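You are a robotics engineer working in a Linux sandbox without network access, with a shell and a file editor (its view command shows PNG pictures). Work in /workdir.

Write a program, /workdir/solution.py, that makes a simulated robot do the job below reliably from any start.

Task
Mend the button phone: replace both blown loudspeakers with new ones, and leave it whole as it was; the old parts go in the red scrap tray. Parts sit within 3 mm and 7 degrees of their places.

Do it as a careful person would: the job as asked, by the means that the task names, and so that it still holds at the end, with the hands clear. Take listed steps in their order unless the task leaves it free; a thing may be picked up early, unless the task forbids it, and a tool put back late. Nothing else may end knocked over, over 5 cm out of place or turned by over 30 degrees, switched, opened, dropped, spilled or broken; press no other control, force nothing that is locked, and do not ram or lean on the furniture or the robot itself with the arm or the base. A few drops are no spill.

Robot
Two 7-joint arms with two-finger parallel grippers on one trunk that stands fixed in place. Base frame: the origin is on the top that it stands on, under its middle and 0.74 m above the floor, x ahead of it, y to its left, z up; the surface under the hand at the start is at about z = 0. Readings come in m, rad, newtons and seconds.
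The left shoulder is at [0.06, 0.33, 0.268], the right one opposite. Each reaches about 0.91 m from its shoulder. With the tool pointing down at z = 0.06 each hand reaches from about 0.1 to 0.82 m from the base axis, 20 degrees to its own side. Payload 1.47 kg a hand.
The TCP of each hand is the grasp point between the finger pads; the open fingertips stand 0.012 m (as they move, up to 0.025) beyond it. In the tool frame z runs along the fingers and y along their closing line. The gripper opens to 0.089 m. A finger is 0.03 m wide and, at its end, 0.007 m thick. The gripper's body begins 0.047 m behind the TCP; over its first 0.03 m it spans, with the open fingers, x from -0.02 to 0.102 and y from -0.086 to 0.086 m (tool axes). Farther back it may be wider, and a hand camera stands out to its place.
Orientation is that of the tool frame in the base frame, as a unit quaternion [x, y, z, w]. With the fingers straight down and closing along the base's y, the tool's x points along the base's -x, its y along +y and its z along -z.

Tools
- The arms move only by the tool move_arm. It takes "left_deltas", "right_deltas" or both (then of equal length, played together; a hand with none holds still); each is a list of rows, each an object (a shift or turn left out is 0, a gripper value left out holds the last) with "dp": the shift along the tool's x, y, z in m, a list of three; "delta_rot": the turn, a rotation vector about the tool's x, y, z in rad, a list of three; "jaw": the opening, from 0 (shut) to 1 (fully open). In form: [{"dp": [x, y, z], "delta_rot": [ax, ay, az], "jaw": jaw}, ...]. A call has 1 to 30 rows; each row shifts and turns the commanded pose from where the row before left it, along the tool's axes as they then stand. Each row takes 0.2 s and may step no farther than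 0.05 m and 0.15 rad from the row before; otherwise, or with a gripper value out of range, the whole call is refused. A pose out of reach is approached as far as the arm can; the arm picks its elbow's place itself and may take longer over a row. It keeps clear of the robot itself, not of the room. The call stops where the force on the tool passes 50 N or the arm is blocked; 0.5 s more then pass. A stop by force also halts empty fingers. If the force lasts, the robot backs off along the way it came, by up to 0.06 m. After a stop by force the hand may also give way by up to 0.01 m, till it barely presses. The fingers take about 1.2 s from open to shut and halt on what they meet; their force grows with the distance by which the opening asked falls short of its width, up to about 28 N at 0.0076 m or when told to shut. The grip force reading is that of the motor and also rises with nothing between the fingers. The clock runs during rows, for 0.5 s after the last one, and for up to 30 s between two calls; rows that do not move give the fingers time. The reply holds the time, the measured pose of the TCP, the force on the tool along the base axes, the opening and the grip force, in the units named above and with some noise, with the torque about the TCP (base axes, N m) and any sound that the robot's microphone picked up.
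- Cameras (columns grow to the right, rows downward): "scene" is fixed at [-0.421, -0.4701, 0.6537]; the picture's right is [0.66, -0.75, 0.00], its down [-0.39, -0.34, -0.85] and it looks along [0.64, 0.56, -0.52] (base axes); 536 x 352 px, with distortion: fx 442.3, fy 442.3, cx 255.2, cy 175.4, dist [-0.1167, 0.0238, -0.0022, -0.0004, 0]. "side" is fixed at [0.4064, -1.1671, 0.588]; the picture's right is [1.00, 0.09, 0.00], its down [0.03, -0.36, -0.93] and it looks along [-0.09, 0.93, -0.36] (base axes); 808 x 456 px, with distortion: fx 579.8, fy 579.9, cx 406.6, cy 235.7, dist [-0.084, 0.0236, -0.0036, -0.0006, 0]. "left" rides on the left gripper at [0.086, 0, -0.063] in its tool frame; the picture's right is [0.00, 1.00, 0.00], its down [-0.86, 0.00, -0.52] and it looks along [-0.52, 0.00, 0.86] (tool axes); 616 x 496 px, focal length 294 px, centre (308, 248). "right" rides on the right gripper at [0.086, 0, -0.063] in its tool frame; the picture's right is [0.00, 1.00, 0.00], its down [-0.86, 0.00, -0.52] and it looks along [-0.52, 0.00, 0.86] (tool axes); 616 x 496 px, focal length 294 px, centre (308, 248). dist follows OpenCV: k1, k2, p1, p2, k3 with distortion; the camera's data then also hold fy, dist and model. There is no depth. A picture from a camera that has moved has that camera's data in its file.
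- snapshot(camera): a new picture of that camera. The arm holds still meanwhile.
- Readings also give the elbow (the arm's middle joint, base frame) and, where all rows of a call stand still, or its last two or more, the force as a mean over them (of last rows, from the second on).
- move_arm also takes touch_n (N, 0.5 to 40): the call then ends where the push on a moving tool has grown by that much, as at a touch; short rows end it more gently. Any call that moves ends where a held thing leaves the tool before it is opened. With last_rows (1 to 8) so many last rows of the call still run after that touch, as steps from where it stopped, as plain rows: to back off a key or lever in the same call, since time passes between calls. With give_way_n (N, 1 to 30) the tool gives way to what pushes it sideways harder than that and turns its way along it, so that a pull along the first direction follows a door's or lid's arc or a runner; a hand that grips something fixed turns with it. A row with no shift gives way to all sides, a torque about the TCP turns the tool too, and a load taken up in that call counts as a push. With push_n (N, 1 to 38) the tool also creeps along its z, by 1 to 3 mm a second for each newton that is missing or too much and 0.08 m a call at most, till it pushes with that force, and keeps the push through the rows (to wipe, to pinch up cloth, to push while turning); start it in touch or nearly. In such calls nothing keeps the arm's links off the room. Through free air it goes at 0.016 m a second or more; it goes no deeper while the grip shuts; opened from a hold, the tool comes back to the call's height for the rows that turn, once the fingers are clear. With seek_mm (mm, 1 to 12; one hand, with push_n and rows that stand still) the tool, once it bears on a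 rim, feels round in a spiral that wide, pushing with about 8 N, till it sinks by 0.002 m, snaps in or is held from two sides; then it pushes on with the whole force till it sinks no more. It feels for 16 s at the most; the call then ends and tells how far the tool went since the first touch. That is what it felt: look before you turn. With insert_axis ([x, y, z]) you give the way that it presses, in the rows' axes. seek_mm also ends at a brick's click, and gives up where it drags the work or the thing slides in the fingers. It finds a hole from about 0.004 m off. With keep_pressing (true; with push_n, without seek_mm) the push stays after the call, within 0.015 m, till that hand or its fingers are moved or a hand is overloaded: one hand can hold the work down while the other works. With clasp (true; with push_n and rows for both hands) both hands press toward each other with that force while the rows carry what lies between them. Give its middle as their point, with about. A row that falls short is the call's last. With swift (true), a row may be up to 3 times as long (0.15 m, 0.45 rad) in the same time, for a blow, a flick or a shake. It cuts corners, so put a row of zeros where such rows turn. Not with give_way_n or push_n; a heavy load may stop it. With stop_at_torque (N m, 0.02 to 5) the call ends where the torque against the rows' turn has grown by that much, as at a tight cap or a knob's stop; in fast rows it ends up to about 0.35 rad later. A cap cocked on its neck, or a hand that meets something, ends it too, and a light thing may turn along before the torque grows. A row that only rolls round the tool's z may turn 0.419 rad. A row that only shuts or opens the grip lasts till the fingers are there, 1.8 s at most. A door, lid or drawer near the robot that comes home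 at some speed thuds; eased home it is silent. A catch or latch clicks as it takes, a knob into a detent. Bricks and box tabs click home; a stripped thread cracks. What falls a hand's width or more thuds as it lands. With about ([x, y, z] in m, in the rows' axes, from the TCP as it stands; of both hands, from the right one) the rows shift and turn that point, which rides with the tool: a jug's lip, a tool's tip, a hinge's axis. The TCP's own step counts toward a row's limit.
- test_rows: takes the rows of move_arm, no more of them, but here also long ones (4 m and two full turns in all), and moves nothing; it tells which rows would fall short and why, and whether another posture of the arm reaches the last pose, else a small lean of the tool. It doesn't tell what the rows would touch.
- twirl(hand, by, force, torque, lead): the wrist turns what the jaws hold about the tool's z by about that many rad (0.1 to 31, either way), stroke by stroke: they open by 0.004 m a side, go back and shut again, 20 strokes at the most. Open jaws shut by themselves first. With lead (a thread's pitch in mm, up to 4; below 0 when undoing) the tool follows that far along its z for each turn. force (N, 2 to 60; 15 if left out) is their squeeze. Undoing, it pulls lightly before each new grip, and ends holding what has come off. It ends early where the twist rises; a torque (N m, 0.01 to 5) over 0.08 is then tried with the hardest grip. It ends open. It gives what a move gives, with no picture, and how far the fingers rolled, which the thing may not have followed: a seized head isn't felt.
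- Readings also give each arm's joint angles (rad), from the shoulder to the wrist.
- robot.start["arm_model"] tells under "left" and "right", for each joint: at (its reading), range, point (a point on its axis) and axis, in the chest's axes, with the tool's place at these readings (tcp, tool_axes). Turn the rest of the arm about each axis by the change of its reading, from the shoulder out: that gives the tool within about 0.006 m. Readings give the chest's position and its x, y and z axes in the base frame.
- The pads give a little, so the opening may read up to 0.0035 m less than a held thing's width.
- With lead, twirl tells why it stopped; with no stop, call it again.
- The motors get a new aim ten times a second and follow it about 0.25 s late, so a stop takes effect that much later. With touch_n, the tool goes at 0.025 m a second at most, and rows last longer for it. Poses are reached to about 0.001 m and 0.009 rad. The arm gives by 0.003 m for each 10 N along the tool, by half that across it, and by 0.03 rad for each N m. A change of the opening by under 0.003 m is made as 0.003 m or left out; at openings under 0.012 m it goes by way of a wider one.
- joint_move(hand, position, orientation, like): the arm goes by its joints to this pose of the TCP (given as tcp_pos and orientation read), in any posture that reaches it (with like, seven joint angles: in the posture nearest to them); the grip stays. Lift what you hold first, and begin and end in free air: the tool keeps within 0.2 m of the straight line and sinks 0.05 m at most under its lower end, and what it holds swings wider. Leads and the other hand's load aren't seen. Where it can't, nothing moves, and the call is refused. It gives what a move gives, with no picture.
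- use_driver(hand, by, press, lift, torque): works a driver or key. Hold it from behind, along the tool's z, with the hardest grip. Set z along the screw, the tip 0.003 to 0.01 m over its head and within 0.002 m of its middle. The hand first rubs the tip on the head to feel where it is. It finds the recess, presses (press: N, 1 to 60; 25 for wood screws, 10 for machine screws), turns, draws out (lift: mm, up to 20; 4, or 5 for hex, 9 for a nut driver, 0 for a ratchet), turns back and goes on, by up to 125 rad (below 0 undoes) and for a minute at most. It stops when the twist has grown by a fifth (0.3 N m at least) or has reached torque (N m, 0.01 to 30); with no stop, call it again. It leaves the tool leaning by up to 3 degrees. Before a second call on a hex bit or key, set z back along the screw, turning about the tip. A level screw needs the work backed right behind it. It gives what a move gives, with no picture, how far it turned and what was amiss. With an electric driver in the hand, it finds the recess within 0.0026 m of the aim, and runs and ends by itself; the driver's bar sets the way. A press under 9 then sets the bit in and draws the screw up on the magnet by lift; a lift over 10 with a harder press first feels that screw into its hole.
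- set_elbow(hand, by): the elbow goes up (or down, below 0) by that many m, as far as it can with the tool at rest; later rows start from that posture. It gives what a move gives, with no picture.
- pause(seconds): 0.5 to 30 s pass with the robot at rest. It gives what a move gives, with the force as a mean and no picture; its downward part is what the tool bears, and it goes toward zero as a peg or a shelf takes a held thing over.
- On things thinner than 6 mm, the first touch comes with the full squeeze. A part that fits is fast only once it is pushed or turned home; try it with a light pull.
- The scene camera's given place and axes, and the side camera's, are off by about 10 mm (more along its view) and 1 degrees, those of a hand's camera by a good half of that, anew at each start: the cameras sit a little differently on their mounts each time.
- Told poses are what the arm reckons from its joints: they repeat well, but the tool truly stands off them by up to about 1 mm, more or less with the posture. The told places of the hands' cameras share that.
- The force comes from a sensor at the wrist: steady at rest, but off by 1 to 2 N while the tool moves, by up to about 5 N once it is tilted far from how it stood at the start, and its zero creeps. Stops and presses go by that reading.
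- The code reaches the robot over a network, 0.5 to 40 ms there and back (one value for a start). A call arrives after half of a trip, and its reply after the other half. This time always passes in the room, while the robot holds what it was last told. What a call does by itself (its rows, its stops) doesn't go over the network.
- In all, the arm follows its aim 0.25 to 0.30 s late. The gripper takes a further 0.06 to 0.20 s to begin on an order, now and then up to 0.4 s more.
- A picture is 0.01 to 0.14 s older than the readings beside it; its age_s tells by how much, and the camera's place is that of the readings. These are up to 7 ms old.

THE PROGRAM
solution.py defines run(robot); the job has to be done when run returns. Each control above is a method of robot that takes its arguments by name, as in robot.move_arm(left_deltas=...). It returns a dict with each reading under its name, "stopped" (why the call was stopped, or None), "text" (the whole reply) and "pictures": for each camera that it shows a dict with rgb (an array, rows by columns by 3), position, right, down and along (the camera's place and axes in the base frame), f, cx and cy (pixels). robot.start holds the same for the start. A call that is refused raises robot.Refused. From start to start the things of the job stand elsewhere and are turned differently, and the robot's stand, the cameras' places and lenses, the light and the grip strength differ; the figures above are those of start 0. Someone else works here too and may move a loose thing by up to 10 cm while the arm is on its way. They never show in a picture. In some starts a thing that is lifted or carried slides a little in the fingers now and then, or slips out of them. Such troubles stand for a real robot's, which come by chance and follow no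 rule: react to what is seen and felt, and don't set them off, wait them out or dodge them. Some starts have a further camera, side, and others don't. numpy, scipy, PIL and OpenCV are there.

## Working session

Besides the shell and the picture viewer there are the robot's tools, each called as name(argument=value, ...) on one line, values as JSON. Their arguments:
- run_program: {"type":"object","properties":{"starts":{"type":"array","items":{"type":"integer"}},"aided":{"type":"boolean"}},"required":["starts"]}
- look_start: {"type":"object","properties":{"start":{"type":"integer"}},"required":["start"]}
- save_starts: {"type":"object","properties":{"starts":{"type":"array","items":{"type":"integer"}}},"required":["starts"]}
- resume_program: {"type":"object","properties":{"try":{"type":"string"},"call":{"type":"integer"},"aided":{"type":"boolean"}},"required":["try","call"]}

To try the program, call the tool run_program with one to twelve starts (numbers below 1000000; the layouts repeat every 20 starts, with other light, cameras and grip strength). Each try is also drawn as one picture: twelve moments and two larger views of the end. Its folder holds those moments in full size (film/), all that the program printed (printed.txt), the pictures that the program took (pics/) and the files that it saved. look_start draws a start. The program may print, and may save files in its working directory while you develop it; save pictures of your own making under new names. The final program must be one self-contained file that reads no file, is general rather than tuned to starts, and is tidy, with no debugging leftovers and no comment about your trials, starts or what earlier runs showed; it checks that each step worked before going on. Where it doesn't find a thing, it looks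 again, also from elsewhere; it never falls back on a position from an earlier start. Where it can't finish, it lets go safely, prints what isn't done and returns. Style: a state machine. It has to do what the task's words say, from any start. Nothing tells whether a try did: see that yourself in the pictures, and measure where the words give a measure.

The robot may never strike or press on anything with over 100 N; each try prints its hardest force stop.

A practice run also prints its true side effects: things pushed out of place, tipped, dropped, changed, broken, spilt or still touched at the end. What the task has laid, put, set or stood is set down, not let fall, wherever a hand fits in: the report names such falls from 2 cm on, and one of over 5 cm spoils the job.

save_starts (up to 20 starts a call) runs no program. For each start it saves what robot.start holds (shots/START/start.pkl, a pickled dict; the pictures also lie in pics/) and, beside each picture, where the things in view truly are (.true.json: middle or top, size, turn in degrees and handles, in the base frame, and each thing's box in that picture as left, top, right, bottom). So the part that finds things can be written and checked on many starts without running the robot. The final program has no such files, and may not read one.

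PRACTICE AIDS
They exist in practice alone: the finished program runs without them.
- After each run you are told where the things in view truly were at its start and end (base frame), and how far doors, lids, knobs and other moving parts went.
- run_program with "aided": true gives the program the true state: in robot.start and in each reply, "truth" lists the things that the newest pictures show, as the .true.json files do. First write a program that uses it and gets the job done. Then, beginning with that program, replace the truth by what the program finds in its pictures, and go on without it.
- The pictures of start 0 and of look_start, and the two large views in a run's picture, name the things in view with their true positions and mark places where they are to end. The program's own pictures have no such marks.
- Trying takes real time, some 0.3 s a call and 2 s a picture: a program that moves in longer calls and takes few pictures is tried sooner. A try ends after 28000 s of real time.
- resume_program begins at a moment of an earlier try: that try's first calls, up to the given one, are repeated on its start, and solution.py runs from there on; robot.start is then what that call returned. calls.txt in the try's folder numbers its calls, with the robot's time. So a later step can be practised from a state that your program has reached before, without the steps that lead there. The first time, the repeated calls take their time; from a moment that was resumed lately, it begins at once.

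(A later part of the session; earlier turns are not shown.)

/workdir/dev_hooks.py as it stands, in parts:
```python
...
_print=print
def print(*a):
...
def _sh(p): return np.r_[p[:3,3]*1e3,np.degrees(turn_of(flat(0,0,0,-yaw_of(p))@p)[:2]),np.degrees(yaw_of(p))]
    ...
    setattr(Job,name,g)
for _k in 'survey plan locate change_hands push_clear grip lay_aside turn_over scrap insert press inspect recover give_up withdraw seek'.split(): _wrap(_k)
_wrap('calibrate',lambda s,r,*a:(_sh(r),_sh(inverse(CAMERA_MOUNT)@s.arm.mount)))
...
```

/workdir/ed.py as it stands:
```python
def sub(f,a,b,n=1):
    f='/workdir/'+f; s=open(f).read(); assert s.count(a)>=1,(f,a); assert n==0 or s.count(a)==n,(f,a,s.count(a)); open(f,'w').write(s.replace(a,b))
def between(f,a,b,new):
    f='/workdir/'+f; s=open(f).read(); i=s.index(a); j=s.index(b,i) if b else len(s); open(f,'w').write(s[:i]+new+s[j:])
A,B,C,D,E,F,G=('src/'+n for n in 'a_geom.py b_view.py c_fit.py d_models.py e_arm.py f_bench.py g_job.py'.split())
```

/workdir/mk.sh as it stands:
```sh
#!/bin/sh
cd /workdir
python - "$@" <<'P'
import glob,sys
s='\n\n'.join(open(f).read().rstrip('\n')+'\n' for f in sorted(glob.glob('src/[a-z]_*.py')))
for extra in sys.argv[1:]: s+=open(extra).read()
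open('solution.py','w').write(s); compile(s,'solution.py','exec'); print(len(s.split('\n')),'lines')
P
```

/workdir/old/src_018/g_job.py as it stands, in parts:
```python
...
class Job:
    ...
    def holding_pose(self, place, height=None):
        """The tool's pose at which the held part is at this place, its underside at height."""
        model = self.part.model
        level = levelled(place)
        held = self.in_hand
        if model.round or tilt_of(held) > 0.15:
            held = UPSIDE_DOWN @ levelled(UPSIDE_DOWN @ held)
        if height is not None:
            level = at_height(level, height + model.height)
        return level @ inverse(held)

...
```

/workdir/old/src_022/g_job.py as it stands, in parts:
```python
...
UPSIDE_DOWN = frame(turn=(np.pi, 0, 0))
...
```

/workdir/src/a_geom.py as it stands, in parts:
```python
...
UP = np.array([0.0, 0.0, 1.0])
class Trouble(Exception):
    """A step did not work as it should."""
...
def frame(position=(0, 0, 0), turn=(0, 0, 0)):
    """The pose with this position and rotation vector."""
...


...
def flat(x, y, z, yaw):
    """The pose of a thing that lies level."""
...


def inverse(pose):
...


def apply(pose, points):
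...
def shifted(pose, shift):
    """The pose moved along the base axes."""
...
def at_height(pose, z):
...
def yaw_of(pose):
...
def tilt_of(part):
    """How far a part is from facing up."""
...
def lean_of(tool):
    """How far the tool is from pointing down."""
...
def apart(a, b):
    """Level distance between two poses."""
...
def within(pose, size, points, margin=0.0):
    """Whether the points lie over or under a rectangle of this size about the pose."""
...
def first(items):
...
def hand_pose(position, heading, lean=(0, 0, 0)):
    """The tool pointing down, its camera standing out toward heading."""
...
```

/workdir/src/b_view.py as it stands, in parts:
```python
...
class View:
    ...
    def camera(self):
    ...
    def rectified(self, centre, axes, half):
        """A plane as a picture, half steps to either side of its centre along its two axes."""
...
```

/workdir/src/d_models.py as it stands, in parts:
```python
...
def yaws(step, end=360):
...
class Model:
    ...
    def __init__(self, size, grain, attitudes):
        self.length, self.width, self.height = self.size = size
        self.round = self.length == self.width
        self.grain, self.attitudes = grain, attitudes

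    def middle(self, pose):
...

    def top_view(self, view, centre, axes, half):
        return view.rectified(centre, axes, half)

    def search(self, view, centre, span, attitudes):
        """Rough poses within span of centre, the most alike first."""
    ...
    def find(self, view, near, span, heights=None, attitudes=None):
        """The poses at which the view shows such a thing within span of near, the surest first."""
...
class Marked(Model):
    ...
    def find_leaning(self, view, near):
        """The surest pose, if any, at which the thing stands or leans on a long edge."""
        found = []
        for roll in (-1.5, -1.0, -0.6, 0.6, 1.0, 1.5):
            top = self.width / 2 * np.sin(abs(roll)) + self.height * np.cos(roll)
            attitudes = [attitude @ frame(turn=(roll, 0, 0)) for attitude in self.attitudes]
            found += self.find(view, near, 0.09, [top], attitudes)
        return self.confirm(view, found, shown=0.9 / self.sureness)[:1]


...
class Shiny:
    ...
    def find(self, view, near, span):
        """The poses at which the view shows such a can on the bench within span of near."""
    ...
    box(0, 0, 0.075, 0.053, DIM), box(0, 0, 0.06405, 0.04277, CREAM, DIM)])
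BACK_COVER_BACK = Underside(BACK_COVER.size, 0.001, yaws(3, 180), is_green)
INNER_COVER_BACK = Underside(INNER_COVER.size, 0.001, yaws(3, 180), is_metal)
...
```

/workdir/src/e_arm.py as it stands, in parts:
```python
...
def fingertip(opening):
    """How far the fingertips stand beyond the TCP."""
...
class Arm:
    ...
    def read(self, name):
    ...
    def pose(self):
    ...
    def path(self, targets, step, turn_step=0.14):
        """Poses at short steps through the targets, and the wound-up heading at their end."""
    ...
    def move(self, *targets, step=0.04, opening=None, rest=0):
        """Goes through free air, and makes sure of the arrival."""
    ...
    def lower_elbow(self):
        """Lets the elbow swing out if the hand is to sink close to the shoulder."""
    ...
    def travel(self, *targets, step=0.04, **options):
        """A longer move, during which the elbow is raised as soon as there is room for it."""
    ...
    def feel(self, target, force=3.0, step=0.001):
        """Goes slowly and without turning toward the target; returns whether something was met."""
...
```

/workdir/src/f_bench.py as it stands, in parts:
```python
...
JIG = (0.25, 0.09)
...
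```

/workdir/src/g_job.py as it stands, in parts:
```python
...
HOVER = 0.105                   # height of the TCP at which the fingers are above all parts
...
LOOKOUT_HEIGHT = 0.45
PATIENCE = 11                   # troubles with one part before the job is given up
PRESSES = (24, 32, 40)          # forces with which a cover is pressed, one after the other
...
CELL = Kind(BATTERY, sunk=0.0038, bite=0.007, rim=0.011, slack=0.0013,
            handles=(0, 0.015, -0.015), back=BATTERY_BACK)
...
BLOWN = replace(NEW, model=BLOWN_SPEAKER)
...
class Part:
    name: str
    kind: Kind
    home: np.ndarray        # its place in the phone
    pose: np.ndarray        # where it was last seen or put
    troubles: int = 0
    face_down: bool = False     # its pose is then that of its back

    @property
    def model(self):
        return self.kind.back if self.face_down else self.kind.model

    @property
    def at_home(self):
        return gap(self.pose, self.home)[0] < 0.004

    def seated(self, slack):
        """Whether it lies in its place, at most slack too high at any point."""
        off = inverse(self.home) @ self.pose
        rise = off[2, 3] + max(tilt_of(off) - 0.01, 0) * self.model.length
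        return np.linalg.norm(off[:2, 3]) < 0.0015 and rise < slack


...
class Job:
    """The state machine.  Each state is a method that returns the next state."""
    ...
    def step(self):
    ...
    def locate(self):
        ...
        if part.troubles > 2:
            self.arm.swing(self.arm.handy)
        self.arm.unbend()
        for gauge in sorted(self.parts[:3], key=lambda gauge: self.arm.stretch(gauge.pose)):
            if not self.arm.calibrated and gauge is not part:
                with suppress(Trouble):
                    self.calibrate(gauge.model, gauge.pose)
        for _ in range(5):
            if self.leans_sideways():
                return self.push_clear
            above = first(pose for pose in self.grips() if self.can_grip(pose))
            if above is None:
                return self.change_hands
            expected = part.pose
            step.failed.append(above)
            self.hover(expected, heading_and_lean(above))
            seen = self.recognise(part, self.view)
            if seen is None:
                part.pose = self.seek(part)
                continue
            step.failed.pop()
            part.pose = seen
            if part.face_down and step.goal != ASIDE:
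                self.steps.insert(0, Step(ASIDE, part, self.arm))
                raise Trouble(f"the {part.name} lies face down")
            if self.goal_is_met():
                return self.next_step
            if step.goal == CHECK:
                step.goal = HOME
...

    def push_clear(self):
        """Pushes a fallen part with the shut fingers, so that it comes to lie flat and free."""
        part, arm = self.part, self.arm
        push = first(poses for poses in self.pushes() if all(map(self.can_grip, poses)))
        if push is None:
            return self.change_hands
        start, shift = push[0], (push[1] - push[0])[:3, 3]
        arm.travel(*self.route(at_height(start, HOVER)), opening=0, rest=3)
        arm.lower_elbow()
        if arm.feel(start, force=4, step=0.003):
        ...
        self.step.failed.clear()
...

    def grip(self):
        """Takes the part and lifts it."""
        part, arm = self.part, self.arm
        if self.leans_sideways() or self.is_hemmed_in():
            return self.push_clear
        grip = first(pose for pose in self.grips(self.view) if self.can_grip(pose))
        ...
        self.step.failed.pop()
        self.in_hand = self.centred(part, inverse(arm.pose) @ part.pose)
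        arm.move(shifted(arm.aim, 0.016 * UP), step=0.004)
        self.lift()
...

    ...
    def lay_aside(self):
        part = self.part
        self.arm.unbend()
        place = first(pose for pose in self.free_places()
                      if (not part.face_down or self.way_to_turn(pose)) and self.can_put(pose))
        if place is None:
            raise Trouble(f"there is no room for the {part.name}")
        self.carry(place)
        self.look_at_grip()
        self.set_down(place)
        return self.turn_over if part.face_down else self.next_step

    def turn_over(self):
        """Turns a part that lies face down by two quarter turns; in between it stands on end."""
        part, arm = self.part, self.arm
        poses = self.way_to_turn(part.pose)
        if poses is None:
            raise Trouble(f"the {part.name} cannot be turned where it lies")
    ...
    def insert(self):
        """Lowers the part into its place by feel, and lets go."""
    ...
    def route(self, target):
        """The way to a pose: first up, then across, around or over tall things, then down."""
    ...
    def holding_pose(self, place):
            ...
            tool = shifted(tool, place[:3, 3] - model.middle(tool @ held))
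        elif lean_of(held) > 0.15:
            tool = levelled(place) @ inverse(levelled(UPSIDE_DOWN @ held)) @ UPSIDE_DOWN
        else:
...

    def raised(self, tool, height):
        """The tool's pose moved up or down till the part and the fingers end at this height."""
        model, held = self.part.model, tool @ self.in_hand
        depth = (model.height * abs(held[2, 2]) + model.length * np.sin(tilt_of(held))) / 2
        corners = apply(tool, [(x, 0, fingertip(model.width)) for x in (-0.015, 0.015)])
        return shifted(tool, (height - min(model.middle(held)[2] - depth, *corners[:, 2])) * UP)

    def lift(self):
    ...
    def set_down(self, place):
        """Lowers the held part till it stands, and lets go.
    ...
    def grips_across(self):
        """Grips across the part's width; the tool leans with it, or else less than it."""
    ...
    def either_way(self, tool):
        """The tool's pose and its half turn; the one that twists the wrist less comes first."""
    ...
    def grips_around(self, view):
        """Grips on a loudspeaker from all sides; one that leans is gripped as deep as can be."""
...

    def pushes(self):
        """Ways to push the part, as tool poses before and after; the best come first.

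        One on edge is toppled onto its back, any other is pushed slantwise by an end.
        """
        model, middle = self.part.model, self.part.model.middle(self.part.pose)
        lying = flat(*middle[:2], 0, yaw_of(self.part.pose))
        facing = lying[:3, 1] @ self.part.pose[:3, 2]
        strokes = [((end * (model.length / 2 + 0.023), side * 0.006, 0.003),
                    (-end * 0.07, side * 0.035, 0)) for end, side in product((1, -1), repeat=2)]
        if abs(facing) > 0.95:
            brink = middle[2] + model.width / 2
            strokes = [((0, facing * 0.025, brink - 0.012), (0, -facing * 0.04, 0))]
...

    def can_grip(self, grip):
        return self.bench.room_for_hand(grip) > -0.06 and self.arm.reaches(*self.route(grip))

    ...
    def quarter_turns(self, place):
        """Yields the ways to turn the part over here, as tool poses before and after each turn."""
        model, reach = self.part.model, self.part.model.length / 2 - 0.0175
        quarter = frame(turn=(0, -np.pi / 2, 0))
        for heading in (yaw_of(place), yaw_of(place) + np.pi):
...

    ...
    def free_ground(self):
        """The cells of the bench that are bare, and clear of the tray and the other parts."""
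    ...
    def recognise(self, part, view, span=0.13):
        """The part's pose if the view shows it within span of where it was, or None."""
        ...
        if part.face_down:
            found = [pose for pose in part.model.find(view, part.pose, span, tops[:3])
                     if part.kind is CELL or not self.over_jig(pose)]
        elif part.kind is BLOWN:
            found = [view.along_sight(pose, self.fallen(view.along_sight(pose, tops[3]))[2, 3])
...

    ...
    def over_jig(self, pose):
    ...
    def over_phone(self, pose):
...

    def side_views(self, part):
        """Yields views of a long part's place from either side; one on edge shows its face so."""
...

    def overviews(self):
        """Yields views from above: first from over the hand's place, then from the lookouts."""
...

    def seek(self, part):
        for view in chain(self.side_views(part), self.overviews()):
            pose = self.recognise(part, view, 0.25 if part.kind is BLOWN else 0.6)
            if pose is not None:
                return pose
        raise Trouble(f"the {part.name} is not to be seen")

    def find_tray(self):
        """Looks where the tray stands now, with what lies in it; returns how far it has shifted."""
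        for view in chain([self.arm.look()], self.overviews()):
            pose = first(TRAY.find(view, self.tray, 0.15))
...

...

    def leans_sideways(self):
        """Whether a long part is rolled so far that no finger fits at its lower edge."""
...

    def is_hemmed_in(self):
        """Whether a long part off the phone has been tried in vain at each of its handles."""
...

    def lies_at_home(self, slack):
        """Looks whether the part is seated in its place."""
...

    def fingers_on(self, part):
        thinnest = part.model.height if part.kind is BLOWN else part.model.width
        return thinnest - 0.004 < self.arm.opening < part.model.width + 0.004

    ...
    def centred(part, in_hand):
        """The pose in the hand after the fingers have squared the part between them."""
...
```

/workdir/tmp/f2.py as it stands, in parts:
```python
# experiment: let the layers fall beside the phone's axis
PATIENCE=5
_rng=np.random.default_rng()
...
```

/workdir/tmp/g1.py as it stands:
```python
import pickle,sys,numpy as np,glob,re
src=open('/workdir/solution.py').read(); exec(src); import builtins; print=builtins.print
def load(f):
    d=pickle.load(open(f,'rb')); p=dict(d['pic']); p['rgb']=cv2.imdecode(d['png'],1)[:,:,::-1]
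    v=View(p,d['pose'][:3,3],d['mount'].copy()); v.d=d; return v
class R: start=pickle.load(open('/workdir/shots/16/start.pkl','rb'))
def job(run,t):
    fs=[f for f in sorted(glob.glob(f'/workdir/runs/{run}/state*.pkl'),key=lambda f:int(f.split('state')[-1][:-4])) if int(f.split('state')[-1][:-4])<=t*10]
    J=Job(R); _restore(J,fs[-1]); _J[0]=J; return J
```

```bash
cd /workdir && cat > tmp/h6.py <<'P'
exec(open('/workdir/tmp/g1.py').read())
ims=[]
for r,ns in (('050_start4',(13,14,25)),('050_start9',(12,13,14)),('050_start3',(12,13,14))):
  row=[]
  for n in ns:
    v=load(f'/workdir/runs/{r}/v{n:03d}.pkl'); near=v.d['ppose']
    t=[t for t in v.d['truth'] if 'back cover' in t['name']]
    print(r,n,v.camera[:3,3]*1e3,_sh(near),t and t[0]['centre'])
    row.append(cv2.resize(v.rgb[:,:,::-1].astype(np.uint8),None,fx=0.67,fy=0.67,interpolation=cv2.INTER_AREA))
  ims.append(np.hstack(row))
cv2.imwrite('/workdir/tmp/m.png',np.vstack(ims))
P
python tmp/h6.py; grep -n "" runs/050_start1/calls.txt | sed -n 50,66p | cut -c1-140
```

```text
050_start4 13 [434.1 162.4 176.4] [320.6 151.1  15.    0.    0.  -86.2] [0.345, 0.153, 0.029]
050_start4 14 [207.2 139.8 175.7] [320.6 151.1  15.    0.    0.  -86.2] [0.345, 0.153, 0.029]
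050_start4 25 [434.  162.5 176.7] [320.6 151.1  15.    0.    0.  -86.2] [0.345, 0.153, 0.029]
050_start9 12 [303.9  74.  176.3] [302.1 157.6  43.    0.    0.  -87.9] [0.331, 0.159, 0.029]
050_start9 13 [415.9 160.3 178.3] [302.1 157.6  43.    0.    0.  -87.9] [0.331, 0.159, 0.029]
050_start9 14 [188.3 154.2 177.9] [302.1 157.6  43.    0.    0.  -87.9] [0.331, 0.159, 0.029]
050_start3 12 [296.1 -62.6 185.2] [ 197.2 -134.3   15.     0.     0.   -52.6] [0.174, -0.15, 0.029]
050_start3 13 [296.7 -63.7 270.8] [ 197.2 -134.3   15.     0.     0.   -52.6] [0.174, -0.15, 0.029]
050_start3 14 [296.6 -62.8 400.5] [ 197.2 -134.3   15.     0.     0.   -52.6] [0.174, -0.15, 0.029]
50:50 67.1 s test_rows
51:51 67.1 s test_rows
52:52 69.3 s move_arm
53:53 71.1 s set_elbow
54:54 76.9 s move_arm
55:55 82.9 s move_arm
56:56 83.7 s move_arm
57:57 84.9 s set_elbow
58:58 85.9 s move_arm
59:59 87.2 s set_elbow
60:60 87.2 s test_rows
61:61 89.8 s move_arm
62:62 89.9 s snapshot
63:63 93.5 s test_rows
64:64 93.6 s test_rows
65:65 95.8 s move_arm
66:66 101.6 s move_arm
```

View /workdir/tmp/m.png

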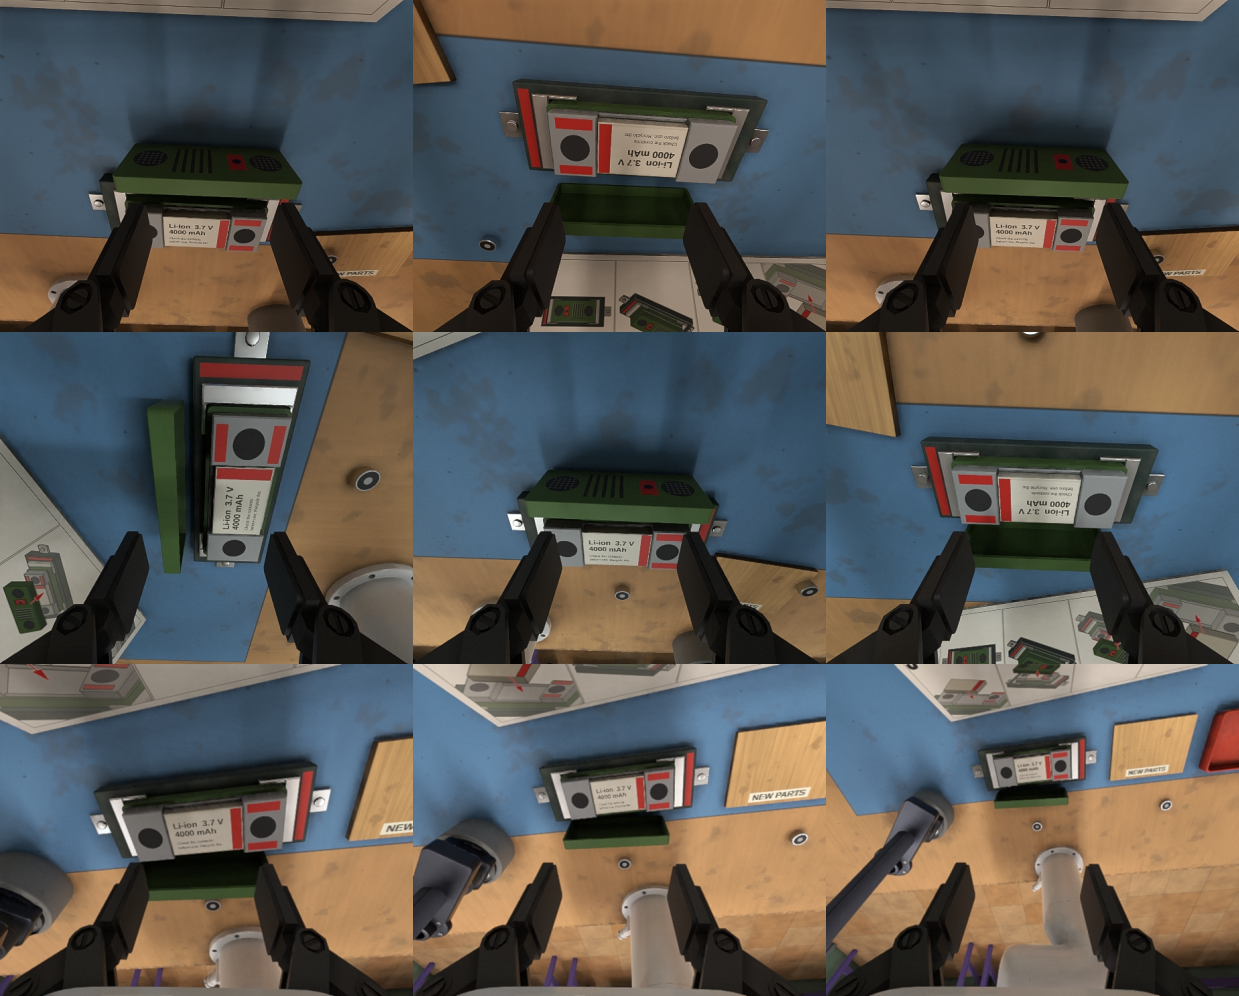

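```bash
cd /workdir && sed -n 44,49p runs/050_start1/calls.txt; cat > tmp/f3.py <<'P'

def run(robot):
    J=Job(robot); _J[0]=J; arm=J.arm=J.arms[0]
    def truth():
        r=robot.snapshot(camera='scene')
        t=[t for t in r['truth'] if 'back cover' in t['name']][0]; _print(t['centre'],t['yaw'],t['tilt']); return t
    t=truth()
    lying=flat(*t['centre'][:2],0,np.radians(t['yaw']))
    side=np.sign((t['centre'][0]-0.275)*lying[0,1]); end=END
    way=np.array([-end*np.cos(SLANT),side*np.sin(SLANT),0]); w=lying[:3,:3]@way
    spot=apply(lying,(end*(0.071+0.018),side*OFF,0.003))
    start=J.either_way(hand_pose(spot+fingertip(0)*UP,np.arctan2(w[1],w[0])+np.pi/2))[0]
    arm.move(at_height(arm.aim,HOVER),at_height(start,HOVER),opening=0,rest=3)
    _print(arm.feel(start,force=4,step=0.003),arm.pose[:3,3])
    for k in range(5):
        _print(arm.feel(shifted(arm.aim,0.03*w),force=8,step=0.003),arm.pose[:3,3]*1e3); truth()
SLANT,OFF,END=0.3,0.008,-1
P
./mk.sh dev_hooks.py tmp/f3.py
```

```text
44 59.8 s move_arm
45 61.4 s pause
46 62.2 s move_arm
47 62.2 s test_rows
48 63.6 s move_arm
49 63.7 s snapshot
2042 lines
```

resume_program(try="050_start1", call=49, aided=true)

```text
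start 1: the program ran to its end; ended at 86 s after 13 calls; force stops 0; side effects: none; picture: runs/051_start1/film.png
truly, at the start (base frame, m): new loudspeaker middle [0.368, 0.085, 0.005], turned 137.0 degrees; new loudspeaker middle [0.327, -0.031, 0.013], turned 176.0 degrees; button phone body middle [0.275, 0.16, 0.024], turned -90.0 degrees; green back cover middle [0.275, 0.16, 0.038], turned -90.0 degrees; red scrap tray top [0.275, -0.225, 0.004], turned -90.0 degrees; button phone leaflet middle [0.525, 0.102, 0.133], turned -94.0 degrees; spares board middle [0.273, -0.059, 0.004], turned -105.0 degrees; red scrap tray middle [0.275, -0.225, 0.013], turned -90.0 degrees
truly, at the end (base frame, m): new loudspeaker middle [0.368, 0.085, 0.005], turned 137.0 degrees; new loudspeaker middle [0.327, -0.031, 0.013], turned 176.0 degrees; thick phone battery middle [0.275, 0.16, 0.036], turned -90.0 degrees; button phone body middle [0.275, 0.16, 0.024], turned -90.0 degrees; grey inner cover middle [0.275, 0.16, 0.035], turned -90.0 degrees; green back cover middle [0.227, 0.053, 0.022], turned -81.0 degrees; red scrap tray top [0.275, -0.225, 0.004], turned -90.0 degrees; spares board middle [0.273, -0.059, 0.004], turned -105.0 degrees; red scrap tray middle [0.275, -0.225, 0.013], turned -90.0 degrees; button phone leaflet middle [0.525, 0.102, 0.133], turned -94.0 degrees; mug middle [0.69, -0.46, 0.048], turned 50.0 degrees
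[0.226, 0.157, 0.027] -92.0 50
True [0.2 0.2 0. ]
False [211.4 217.6  40.4]
[0.225, 0.135, 0.026] -90.0 46
False [201.  189.4  40.5]
[0.221, 0.107, 0.022] -89.0 33
False [191.8 161.   40.1]
[0.221, 0.079, 0.022] -89.0 33
False [181.6 132.1  40.7]
[0.226, 0.055, 0.022] -82.0 33
False [172.3 104.2  40.3]
[0.227, 0.053, 0.022] -81.0 33
```

```bash
cd /workdir && sed -i 's/^SLANT,OFF,END=.*/SLANT,OFF,END=0.25,0.015,-1/' tmp/f3.py && ./mk.sh dev_hooks.py tmp/f3.py
```

```text
2042 lines
```

resume_program(try="050_start1", call=49, aided=true)

```text
start 1: the program crashed; ended at 74 s after 3 calls; force stops 0; side effects: none; picture: runs/052_start1/film.png
truly, at the start (base frame, m): new loudspeaker middle [0.368, 0.085, 0.005], turned 137.0 degrees; new loudspeaker middle [0.327, -0.031, 0.013], turned 176.0 degrees; button phone body middle [0.275, 0.16, 0.024], turned -90.0 degrees; green back cover middle [0.275, 0.16, 0.038], turned -90.0 degrees; red scrap tray top [0.275, -0.225, 0.004], turned -90.0 degrees; button phone leaflet middle [0.525, 0.102, 0.133], turned -94.0 degrees; spares board middle [0.273, -0.059, 0.004], turned -105.0 degrees; red scrap tray middle [0.275, -0.225, 0.013], turned -90.0 degrees
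truly, at the end (base frame, m): new loudspeaker middle [0.368, 0.085, 0.005], turned 137.0 degrees; new loudspeaker middle [0.327, -0.031, 0.013], turned 176.0 degrees; thick phone battery middle [0.275, 0.16, 0.036], turned -90.0 degrees; button phone body middle [0.275, 0.16, 0.024], turned -90.0 degrees; grey inner cover middle [0.275, 0.16, 0.035], turned -90.0 degrees; green back cover middle [0.226, 0.157, 0.027], turned -92.0 degrees; red scrap tray top [0.275, -0.225, 0.004], turned -90.0 degrees; spares board middle [0.273, -0.059, 0.004], turned -105.0 degrees; button phone leaflet middle [0.525, 0.102, 0.133], turned -94.0 degrees; mug middle [0.69, -0.46, 0.048], turned 50.0 degrees
[0.226, 0.157, 0.027] -92.0 50
Traceback (most recent call last):
  File "solution.py", line 2038, in run
    _print(arm.feel(start,force=4,step=0.003),arm.pose[:3,3])
           ~~~~~~~~^^^^^^^^^^^^^^^^^^^^^^^^^^
  File "solution.py", line 858, in feel
    self.check_arrival()
    ~~~~~~~~~~~~~~~~~~^^
  File "solution.py", line 805, in check_arrival
    raise OutOfReach(f"the {self.side} hand did not arrive")
<run_path>.OutOfReach: the left hand did not arrive
```

```bash
cd /workdir && sed -i 's/^    _print(arm.feel(start,force=4/    arm.lower_elbow(); _print(arm.feel(start,force=4/' tmp/f3.py && ./mk.sh dev_hooks.py tmp/f3.py
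```

```text
2042 lines
```

resume_program(try="050_start1", call=49, aided=true)

```text
start 1: the program crashed; ended at 74 s after 3 calls; force stops 0; side effects: none; picture: runs/053_start1/film.png
truly, at the start (base frame, m): new loudspeaker middle [0.368, 0.085, 0.005], turned 137.0 degrees; new loudspeaker middle [0.327, -0.031, 0.013], turned 176.0 degrees; button phone body middle [0.275, 0.16, 0.024], turned -90.0 degrees; green back cover middle [0.275, 0.16, 0.038], turned -90.0 degrees; red scrap tray top [0.275, -0.225, 0.004], turned -90.0 degrees; button phone leaflet middle [0.525, 0.102, 0.133], turned -94.0 degrees; spares board middle [0.273, -0.059, 0.004], turned -105.0 degrees; red scrap tray middle [0.275, -0.225, 0.013], turned -90.0 degrees
truly, at the end (base frame, m): new loudspeaker middle [0.368, 0.085, 0.005], turned 137.0 degrees; new loudspeaker middle [0.327, -0.031, 0.013], turned 176.0 degrees; thick phone battery middle [0.275, 0.16, 0.036], turned -90.0 degrees; button phone body middle [0.275, 0.16, 0.024], turned -90.0 degrees; grey inner cover middle [0.275, 0.16, 0.035], turned -90.0 degrees; green back cover middle [0.226, 0.157, 0.027], turned -92.0 degrees; red scrap tray top [0.275, -0.225, 0.004], turned -90.0 degrees; spares board middle [0.273, -0.059, 0.004], turned -105.0 degrees; button phone leaflet middle [0.525, 0.102, 0.133], turned -94.0 degrees; mug middle [0.69, -0.46, 0.048], turned 50.0 degrees
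[0.226, 0.157, 0.027] -92.0 50
Traceback (most recent call last):
  File "solution.py", line 2038, in run
    arm.lower_elbow(); _print(arm.feel(start,force=4,step=0.003),arm.pose[:3,3])
                              ~~~~~~~~^^^^^^^^^^^^^^^^^^^^^^^^^^
  File "solution.py", line 858, in feel
    self.check_arrival()
    ~~~~~~~~~~~~~~~~~~^^
  File "solution.py", line 805, in check_arrival
    raise OutOfReach(f"the {self.side} hand did not arrive")
<run_path>.OutOfReach: the left hand did not arrive
```

```bash
cd /workdir && cat runs/053_start1/log.txt runs/053_start1/posture.txt runs/051_start1/log.txt | cut -c1-200; tail -4 runs/053_start1/calls.txt
```

```text
       74.3 {'touch_n': 4}  ["left hand out of reach, approached as far as the arm can: row 25 (row 25: the arm would meet the robot's body; short by 0.003 m and 0.0 rad)"] [214.5 245.2  34.5] [0.2, 0
68.4 l move [214 246 105] az -29 j [ 70 -84 -52 178 -52  85  52] elbow [  0 615 330]
       72.6 {'touch_n': 4} row 23 (left hand): touch  [221.4 245.3  40.5] [0.3, 0.2, 0.2] 0.0
       75.2 {'touch_n': 8}   [211.4 217.6  40.4] [-0.3, -0.3, 0.7] 0.0
       77.8 {'touch_n': 8}   [201.  189.4  40.5] [0.5, 0.5, 0.4] 0.0
       80.5 {'touch_n': 8}   [191.8 161.   40.1] [0.1, 0.0, 0.0] 0.0
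       83.1 {'touch_n': 8}   [181.6 132.1  40.7] [-0.3, 0.2, 0.9] 0.0
       85.7 {'touch_n': 8}   [172.3 104.2  40.3] [0.4, 0.1, 0.0] 0.0
49 63.7 s snapshot
50 63.7 s snapshot
51 68.4 s move_arm
52 74.3 s move_arm
```

```bash
cd /workdir && sed -i 's/^SLANT,OFF,END=.*/SLANT,OFF,END=0.25,0.015,1/' tmp/f3.py && ./mk.sh dev_hooks.py tmp/f3.py
```

```text
2042 lines
```

resume_program(try="050_start1", call=49, aided=true)

```text
start 1: the program crashed; ended at 88 s after 12 calls; force stops 0; side effects: none; picture: runs/054_start1/film.png
truly, at the start (base frame, m): new loudspeaker middle [0.368, 0.085, 0.005], turned 137.0 degrees; new loudspeaker middle [0.327, -0.031, 0.013], turned 176.0 degrees; button phone body middle [0.275, 0.16, 0.024], turned -90.0 degrees; green back cover middle [0.275, 0.16, 0.038], turned -90.0 degrees; red scrap tray top [0.275, -0.225, 0.004], turned -90.0 degrees; button phone leaflet middle [0.525, 0.102, 0.133], turned -94.0 degrees; spares board middle [0.273, -0.059, 0.004], turned -105.0 degrees; red scrap tray middle [0.275, -0.225, 0.013], turned -90.0 degrees
truly, at the end (base frame, m): new loudspeaker middle [0.368, 0.085, 0.005], turned 137.0 degrees; new loudspeaker middle [0.327, -0.031, 0.013], turned 176.0 degrees; thick phone battery middle [0.275, 0.16, 0.036], turned -90.0 degrees; button phone body middle [0.275, 0.16, 0.024], turned -90.0 degrees; grey inner cover middle [0.275, 0.16, 0.035], turned -90.0 degrees; green back cover middle [0.241, 0.239, 0.027], turned -105.0 degrees; red scrap tray top [0.275, -0.225, 0.004], turned -90.0 degrees; spares board middle [0.273, -0.059, 0.004], turned -105.0 degrees; button phone leaflet middle [0.525, 0.102, 0.133], turned -94.0 degrees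; red scrap tray middle [0.275, -0.225, 0.013], turned -90.0 degrees; mug middle [0.69, -0.46, 0.048], turned 50.0 degrees
[0.226, 0.157, 0.027] -92.0 50
False [0.2 0.1 0. ]
False [202.4  96.8  26.4]
[0.226, 0.182, 0.027] -92.0 49
False [195.6 126.7  26.4]
[0.23, 0.206, 0.027] -95.0 49
False [189.6 155.8  26.2]
[0.238, 0.23, 0.027] -104.0 49
False [182.8 184.8  26.3]
[0.241, 0.239, 0.027] -105.0 49
Traceback (most recent call last):
  File "solution.py", line 2040, in run
    _print(arm.feel(shifted(arm.aim,0.03*w),force=8,step=0.003),arm.pose[:3,3]*1e3); truth()
           ~~~~~~~~^^^^^^^^^^^^^^^^^^^^^^^^^^^^^^^^^^^^^^^^^^^^
  File "solution.py", line 858, in feel
    self.check_arrival()
    ~~~~~~~~~~~~~~~~~~^^
  File "solution.py", line 805, in check_arrival
    raise OutOfReach(f"the {self.side} hand did not arrive")
<run_path>.OutOfReach: the left hand did not arrive
```

```bash
cd /workdir && cat > tmp/p1.py <<'P'
import sys; sys.path.insert(0,'/workdir')
from ed import *
sub(D,'''        """The surest pose, if any, at which the thing stands or leans on a long edge."""
        found = []
        for roll in (-1.5, -1.0, -0.6, 0.6, 1.0, 1.5):
''','''        """The surest pose, if any, at which the thing stands on a long edge and leans."""
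        found = []
        for roll in (-1.0, -0.6, 0.6, 1.0):
''')
sub(D,'''    def top_view(self, view, centre, axes, half):
        return view.rectified(centre, axes, half)
''','''    def foot_and_brink(self, pose):
        """The heights of its lowest and its highest edge."""
        along, across, through = pose[2, :3] * self.size
        return self.middle(pose)[2] + np.array([-0.5, 0.5]) * (np.hypot(along, across) + abs(through))

    def on_edge(self, spot, side):
        """The pose in which it stands on a long edge at a level spot, facing to this side."""
        return (spot @ frame((0, side * self.height / 2, self.width / 2))
                @ frame(turn=(-side * np.pi / 2, 0, 0)))

    def top_view(self, view, centre, axes, half):
        return view.rectified(centre, axes, half)
''')
sub(D,'0.001, yaws(3, 180)','0.0015, yaws(4, 180)',2)
sub(G,'''    def seated(self, slack):''','''    @property
    def leans(self):
        """Whether a long part is rolled so far that no finger fits at its lower edge."""
        return not self.model.round and abs(self.pose[2, 1]) > 0.3

    @property
    def footing(self):
        """The level pose on the ground under its middle."""
        middle, (foot, _) = self.model.middle(self.pose), self.model.foot_and_brink(self.pose)
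        return flat(*middle[:2], foot, yaw_of(self.pose))

    def seated(self, slack):''')
sub(G,'''            if self.leans_sideways():
                return self.push_clear
            above = first(''','''            above = first(''')
sub(G,'''                part.pose = self.seek(part)
                continue
''','''                if not self.seek(part):
                    return self.grope
                continue
''')
between(G,'    def push_clear(self):','    def grip(self):','''    def grope(self):
        """Feels beside the jig for a long part that is not to be seen: on edge it shows no marks."""
        part = self.part
        along, across, _ = apply(inverse(self.phone), part.pose[:3, 3])
        if part.model.round or not part.troubles or not within(self.phone, JIG, part.pose[:3, 3], 0.04):
            raise Trouble(f"the {part.name} is not to be seen")
        side = np.copysign(1, across)
        spot = at_height(self.phone, 0) @ frame((along, side * BESIDE_JIG, 0))
        part.pose, part.face_down = part.model.on_edge(spot, side), False
        self.step.failed.clear()
        return self.grip

    def push_clear(self):
        """Pushes a fallen part along by one end, to where the fingers get room beside it."""
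        part, arm = self.part, self.arm
        push = first(poses for poses in self.pushes() if all(map(self.can_grip, poses)))
        if push is None:
            return self.change_hands
        start, shift = push[0], (push[1] - push[0])[:3, 3]
        arm.travel(*self.route(at_height(start, HOVER)), opening=0, rest=3)
        arm.lower_elbow()
        if arm.feel(start, force=4, step=0.003):
            arm.move(shifted(arm.aim, 0.002 * UP))
        self.step.failed.clear()
        arm.feel(shifted(arm.aim, shift), force=8, step=0.003)
        arm.move(shifted(arm.aim, -0.1 * shift))
        part.pose = shifted(part.pose, 0.9 * shift)
        raise Trouble(f"the {part.name} had to be pushed clear")

''')
sub(G,'''        if self.leans_sideways() or self.is_hemmed_in():
''','''        if not part.model.round and not self.over_phone(part.pose) and len(self.step.failed) > 1:
''')
sub(G,'''        self.in_hand = self.centred(part, inverse(arm.pose) @ part.pose)
''','''        if part.leans:      # the fingers have stood it up
            side = np.copysign(1, part.pose[2, 1] if part.face_down else -part.pose[2, 1])
            part.pose, part.face_down = part.model.on_edge(part.footing, side), False
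            self.in_hand = inverse(arm.pose) @ part.pose
        else:
            self.in_hand = self.centred(part, inverse(arm.pose) @ part.pose)
''')
sub(G,'''        self.set_down(place)
        return self.turn_over if part.face_down else self.next_step
''','''        state = self.locate if part.leans else self.turn_over if part.face_down else self.next_step
        self.set_down(place)
        return state
''')
sub(G,'''        elif lean_of(held) > 0.15:
''','''        elif self.part.leans:
            side = np.copysign(1, -self.part.pose[2, 1])
            tool = place @ frame((0, side * 0.45 * model.width, 0), (-side, 0, 0)) @ inverse(held)
        elif lean_of(held) > 0.15:
''')
sub(G,'''        model, held = self.part.model, tool @ self.in_hand
        depth = (model.height * abs(held[2, 2]) + model.length * np.sin(tilt_of(held))) / 2
        corners = apply(tool, [(x, 0, fingertip(model.width)) for x in (-0.015, 0.015)])
        return shifted(tool, (height - min(model.middle(held)[2] - depth, *corners[:, 2])) * UP)
''','''        model = self.part.model
        foot, _ = model.foot_and_brink(tool @ self.in_hand)
        corners = apply(tool, [(x, 0, fingertip(model.width)) for x in (-0.015, 0.015)])
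        return shifted(tool, (height - min(foot, *corners[:, 2])) * UP)
''')
sub(G,'''        part = self.part
        if part.at_home and tilt_of(part.pose) < 0.15 or not part.model.round:
            return self.grips_across()
        return self.grips_around(view)
''','''        part = self.part
        if part.leans:
            return self.pinches()
        if part.at_home and tilt_of(part.pose) < 0.15 or not part.model.round:
            return self.grips_across()
        return self.grips_around(view)

    def pinches(self):
        """Upright grips on the brink of a part that leans; those far from the phone come first."""
        part, model = self.part, self.part.model
        height = model.foot_and_brink(part.pose)[1] - part.kind.bite - 0.011 + fingertip(model.width)
        grips = [at_height(part.footing, height) @ frame((handle, 0, 0)) @ UPSIDE_DOWN
                 for handle in (model.end, 0, -model.end)]
        for grip in sorted(grips, key=lambda grip: -apart(grip, self.phone)):
            yield from self.either_way(grip)
''')
sub(D,'''        self.round = self.length == self.width
''','''        self.round = self.length == self.width
        self.end = self.length / 2 - 0.0175     # the farthest that the fingers hold it off its middle
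''')
sub(G,'''        model, reach = self.part.model, self.part.model.length / 2 - 0.0175
''','''        model, reach = self.part.model, self.part.model.end
''')
between(G,'    def pushes(self):','    def can_grip','''    def pushes(self):
        """Pushes along the part, as tool poses before and after; those over free ground first."""
        model, footing = self.part.model, at_height(self.part.footing, 0.003 + fingertip(0))
        rated, blocked = [], self.bench.points[~self.free_ground()]
        for end in (1, -1):
            start = footing @ frame((end * (model.length / 2 + 0.023), 0, 0)) @ UPSIDE_DOWN
            shift = -end * 0.085 * footing[:3, 0]
            cost = within(shifted(footing, shift), model.size, blocked).sum()
            rated += [(cost, (pose, shifted(pose, shift))) for pose in self.either_way(start)]
        return [poses for _, poses in sorted(rated, key=lambda pair: pair[0])]

''')
sub(G,'''            found = [pose for pose in part.model.find(view, part.pose, span, tops[:3])
                     if part.kind is CELL or not self.over_jig(pose)]
''','''            found = [pose for pose in part.model.find(view, part.pose, 0.15, tops[:1])
                     if not self.over_jig(pose)]
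''')
between(G,'    def side_views(self, part):','    def overviews','')
between(G,'    def seek(self, part):','    def find_tray','''    def seek(self, part):
        """Looks for the part from farther off; returns whether it was seen."""
        for view in self.overviews():
            pose = self.recognise(part, view, 0.25 if part.kind is BLOWN else 0.6)
            if pose is not None:
                part.pose = pose
                return True
        return False

''')
between(G,'    def leans_sideways(self):','    def lies_at_home','')
sub(G,'''part.model.height if part.kind is BLOWN else''','''part.model.height if part.kind is BLOWN or part.leans else''')
sub(G,'''PATIENCE = 11 ''','''BESIDE_JIG = 0.062              # from its axis, where a part comes to stand that rolls off the phone
PATIENCE = 11 ''')
sub('dev_hooks.py','change_hands push_clear grip','change_hands grope push_clear grip')
P
python tmp/p1.py && ./mk.sh dev_hooks.py tmp/f2.py && cat > tmp/h6.py <<'P'
exec(open('/workdir/tmp/g1.py').read())
import time
for r,ns in (('049_start4',range(12,18)),('049_start0',range(12,15)),('049_start1',range(12,14)),('049_start16',(12,13,19,22)),('050_start4',(12,13,14,15)),('050_start9',(12,13,14,15))):
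  for n in ns:
    v=load(f'/workdir/runs/{r}/v{n:03d}.pkl'); near=v.d['ppose']; t1=time.time()
    b=BACK_COVER_BACK.find(v,near,0.15,[0.015]); t2=time.time()
    BACK_COVER_BACK.least_likeness=0.5
    s=BACK_COVER_BACK.search(v,np.append(near[:2,3],.015),0.13,BACK_COVER_BACK.attitudes); del BACK_COVER_BACK.least_likeness
    print(r,n,f'{t2-t1:.1f}s',[_sh(p)[[0,1,5]] for p in b],round(float(max([x for x,_ in s],default=0)),2))
P
python tmp/h6.py | sed 's/array//g; s/  */ /g'; sed -n '/def recognise/,/def twins/p' src/g_job.py
```

```text
2075 lines
049_start4 12 0.4s [] 0.92
049_start4 13 0.4s [([372.4, 171.1, 88. ])] 0.95
049_start4 14 0.4s [([372.4, 171.1, 88. ])] 0.95
049_start4 15 0.4s [([372.4, 171.1, 88. ])] 0.94
049_start4 16 0.4s [([372.3, 168.1, 88. ])] 0.87
049_start4 17 0.4s [([373.9, 171.1, 88. ])] 0.95
049_start0 12 0.4s [] 0.78
049_start0 13 0.4s [] 0.62
049_start0 14 0.4s [] 0.57
049_start1 12 0.4s [] 0.75
049_start1 13 0.4s [] 0.58
049_start16 12 0.4s [] 0.71
049_start16 13 0.4s [] 0.7
049_start16 19 0.3s [] 0.74
049_start16 22 0.4s [] 0.73
050_start4 12 0.4s [] 0.0
050_start4 13 0.4s [] 0.52
050_start4 14 0.4s [] 0.53
050_start4 15 0.4s [] 0.75
050_start9 12 0.4s [] 0.8
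050_start9 13 0.4s [] 0.57
050_start9 14 0.4s [] 0.0
050_start9 15 0.4s [] 0.76
    def recognise(self, part, view, span=0.13):
        """The part's pose if the view shows it within span of where it was, or None."""
        if part.kind is BLOWN and part.at_home and not part.troubles:
            return part.home
        model, from_afar = part.kind.model, view.camera[2, 3] > 0.25
        tops = [ground + model.height for ground in GROUNDS]
        found = [] if part.kind is BLOWN else model.confirm(view, [part.pose])
        found = found or model.find(view, part.pose, span, tops[::3] if from_afar else tops)
        if part.troubles and not model.round:
            found = model.find_leaning(view, part.pose) or found
        part.face_down = bool(part.kind.back and part.troubles and not found)
        if part.face_down:
            found = [pose for pose in part.model.find(view, part.pose, 0.15, tops[:1])
                     if not self.over_jig(pose)]
        elif part.kind is BLOWN:
            found = [view.along_sight(pose, self.fallen(view.along_sight(pose, tops[3]))[2, 3])
                     for pose in found]
        elif part.kind is NEW:
            found = [view.settled(pose, tops) for pose in found
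                     if not from_afar or amid_bench(view, pose) or self.over_jig(pose)]
            if part.troubles:
                tumbled = [pose for pose in TUMBLED_SPEAKER.find(view, part.pose, span)
                           if not self.over_jig(pose)]      # whose bolts look alike
                found = list(distinct(tumbled + found, 0.015))
        twins = self.twins(part)
        found = [pose for pose in found if self.bench.room_at(pose[None, :3, 3]) > 0
                 and all(apart(view.along_sight(pose, twin[2, 3]), twin) > 0.015 for twin in twins)]
        return min(found, key=lambda pose: apart(pose, part.pose), default=None)

    def twins(self, part):
```

```bash
cd /workdir && sed -i 's/^PATIENCE=5/PATIENCE=4/' tmp/f2.py && ./mk.sh dev_hooks.py tmp/f2.py
```

```text
2075 lines
```

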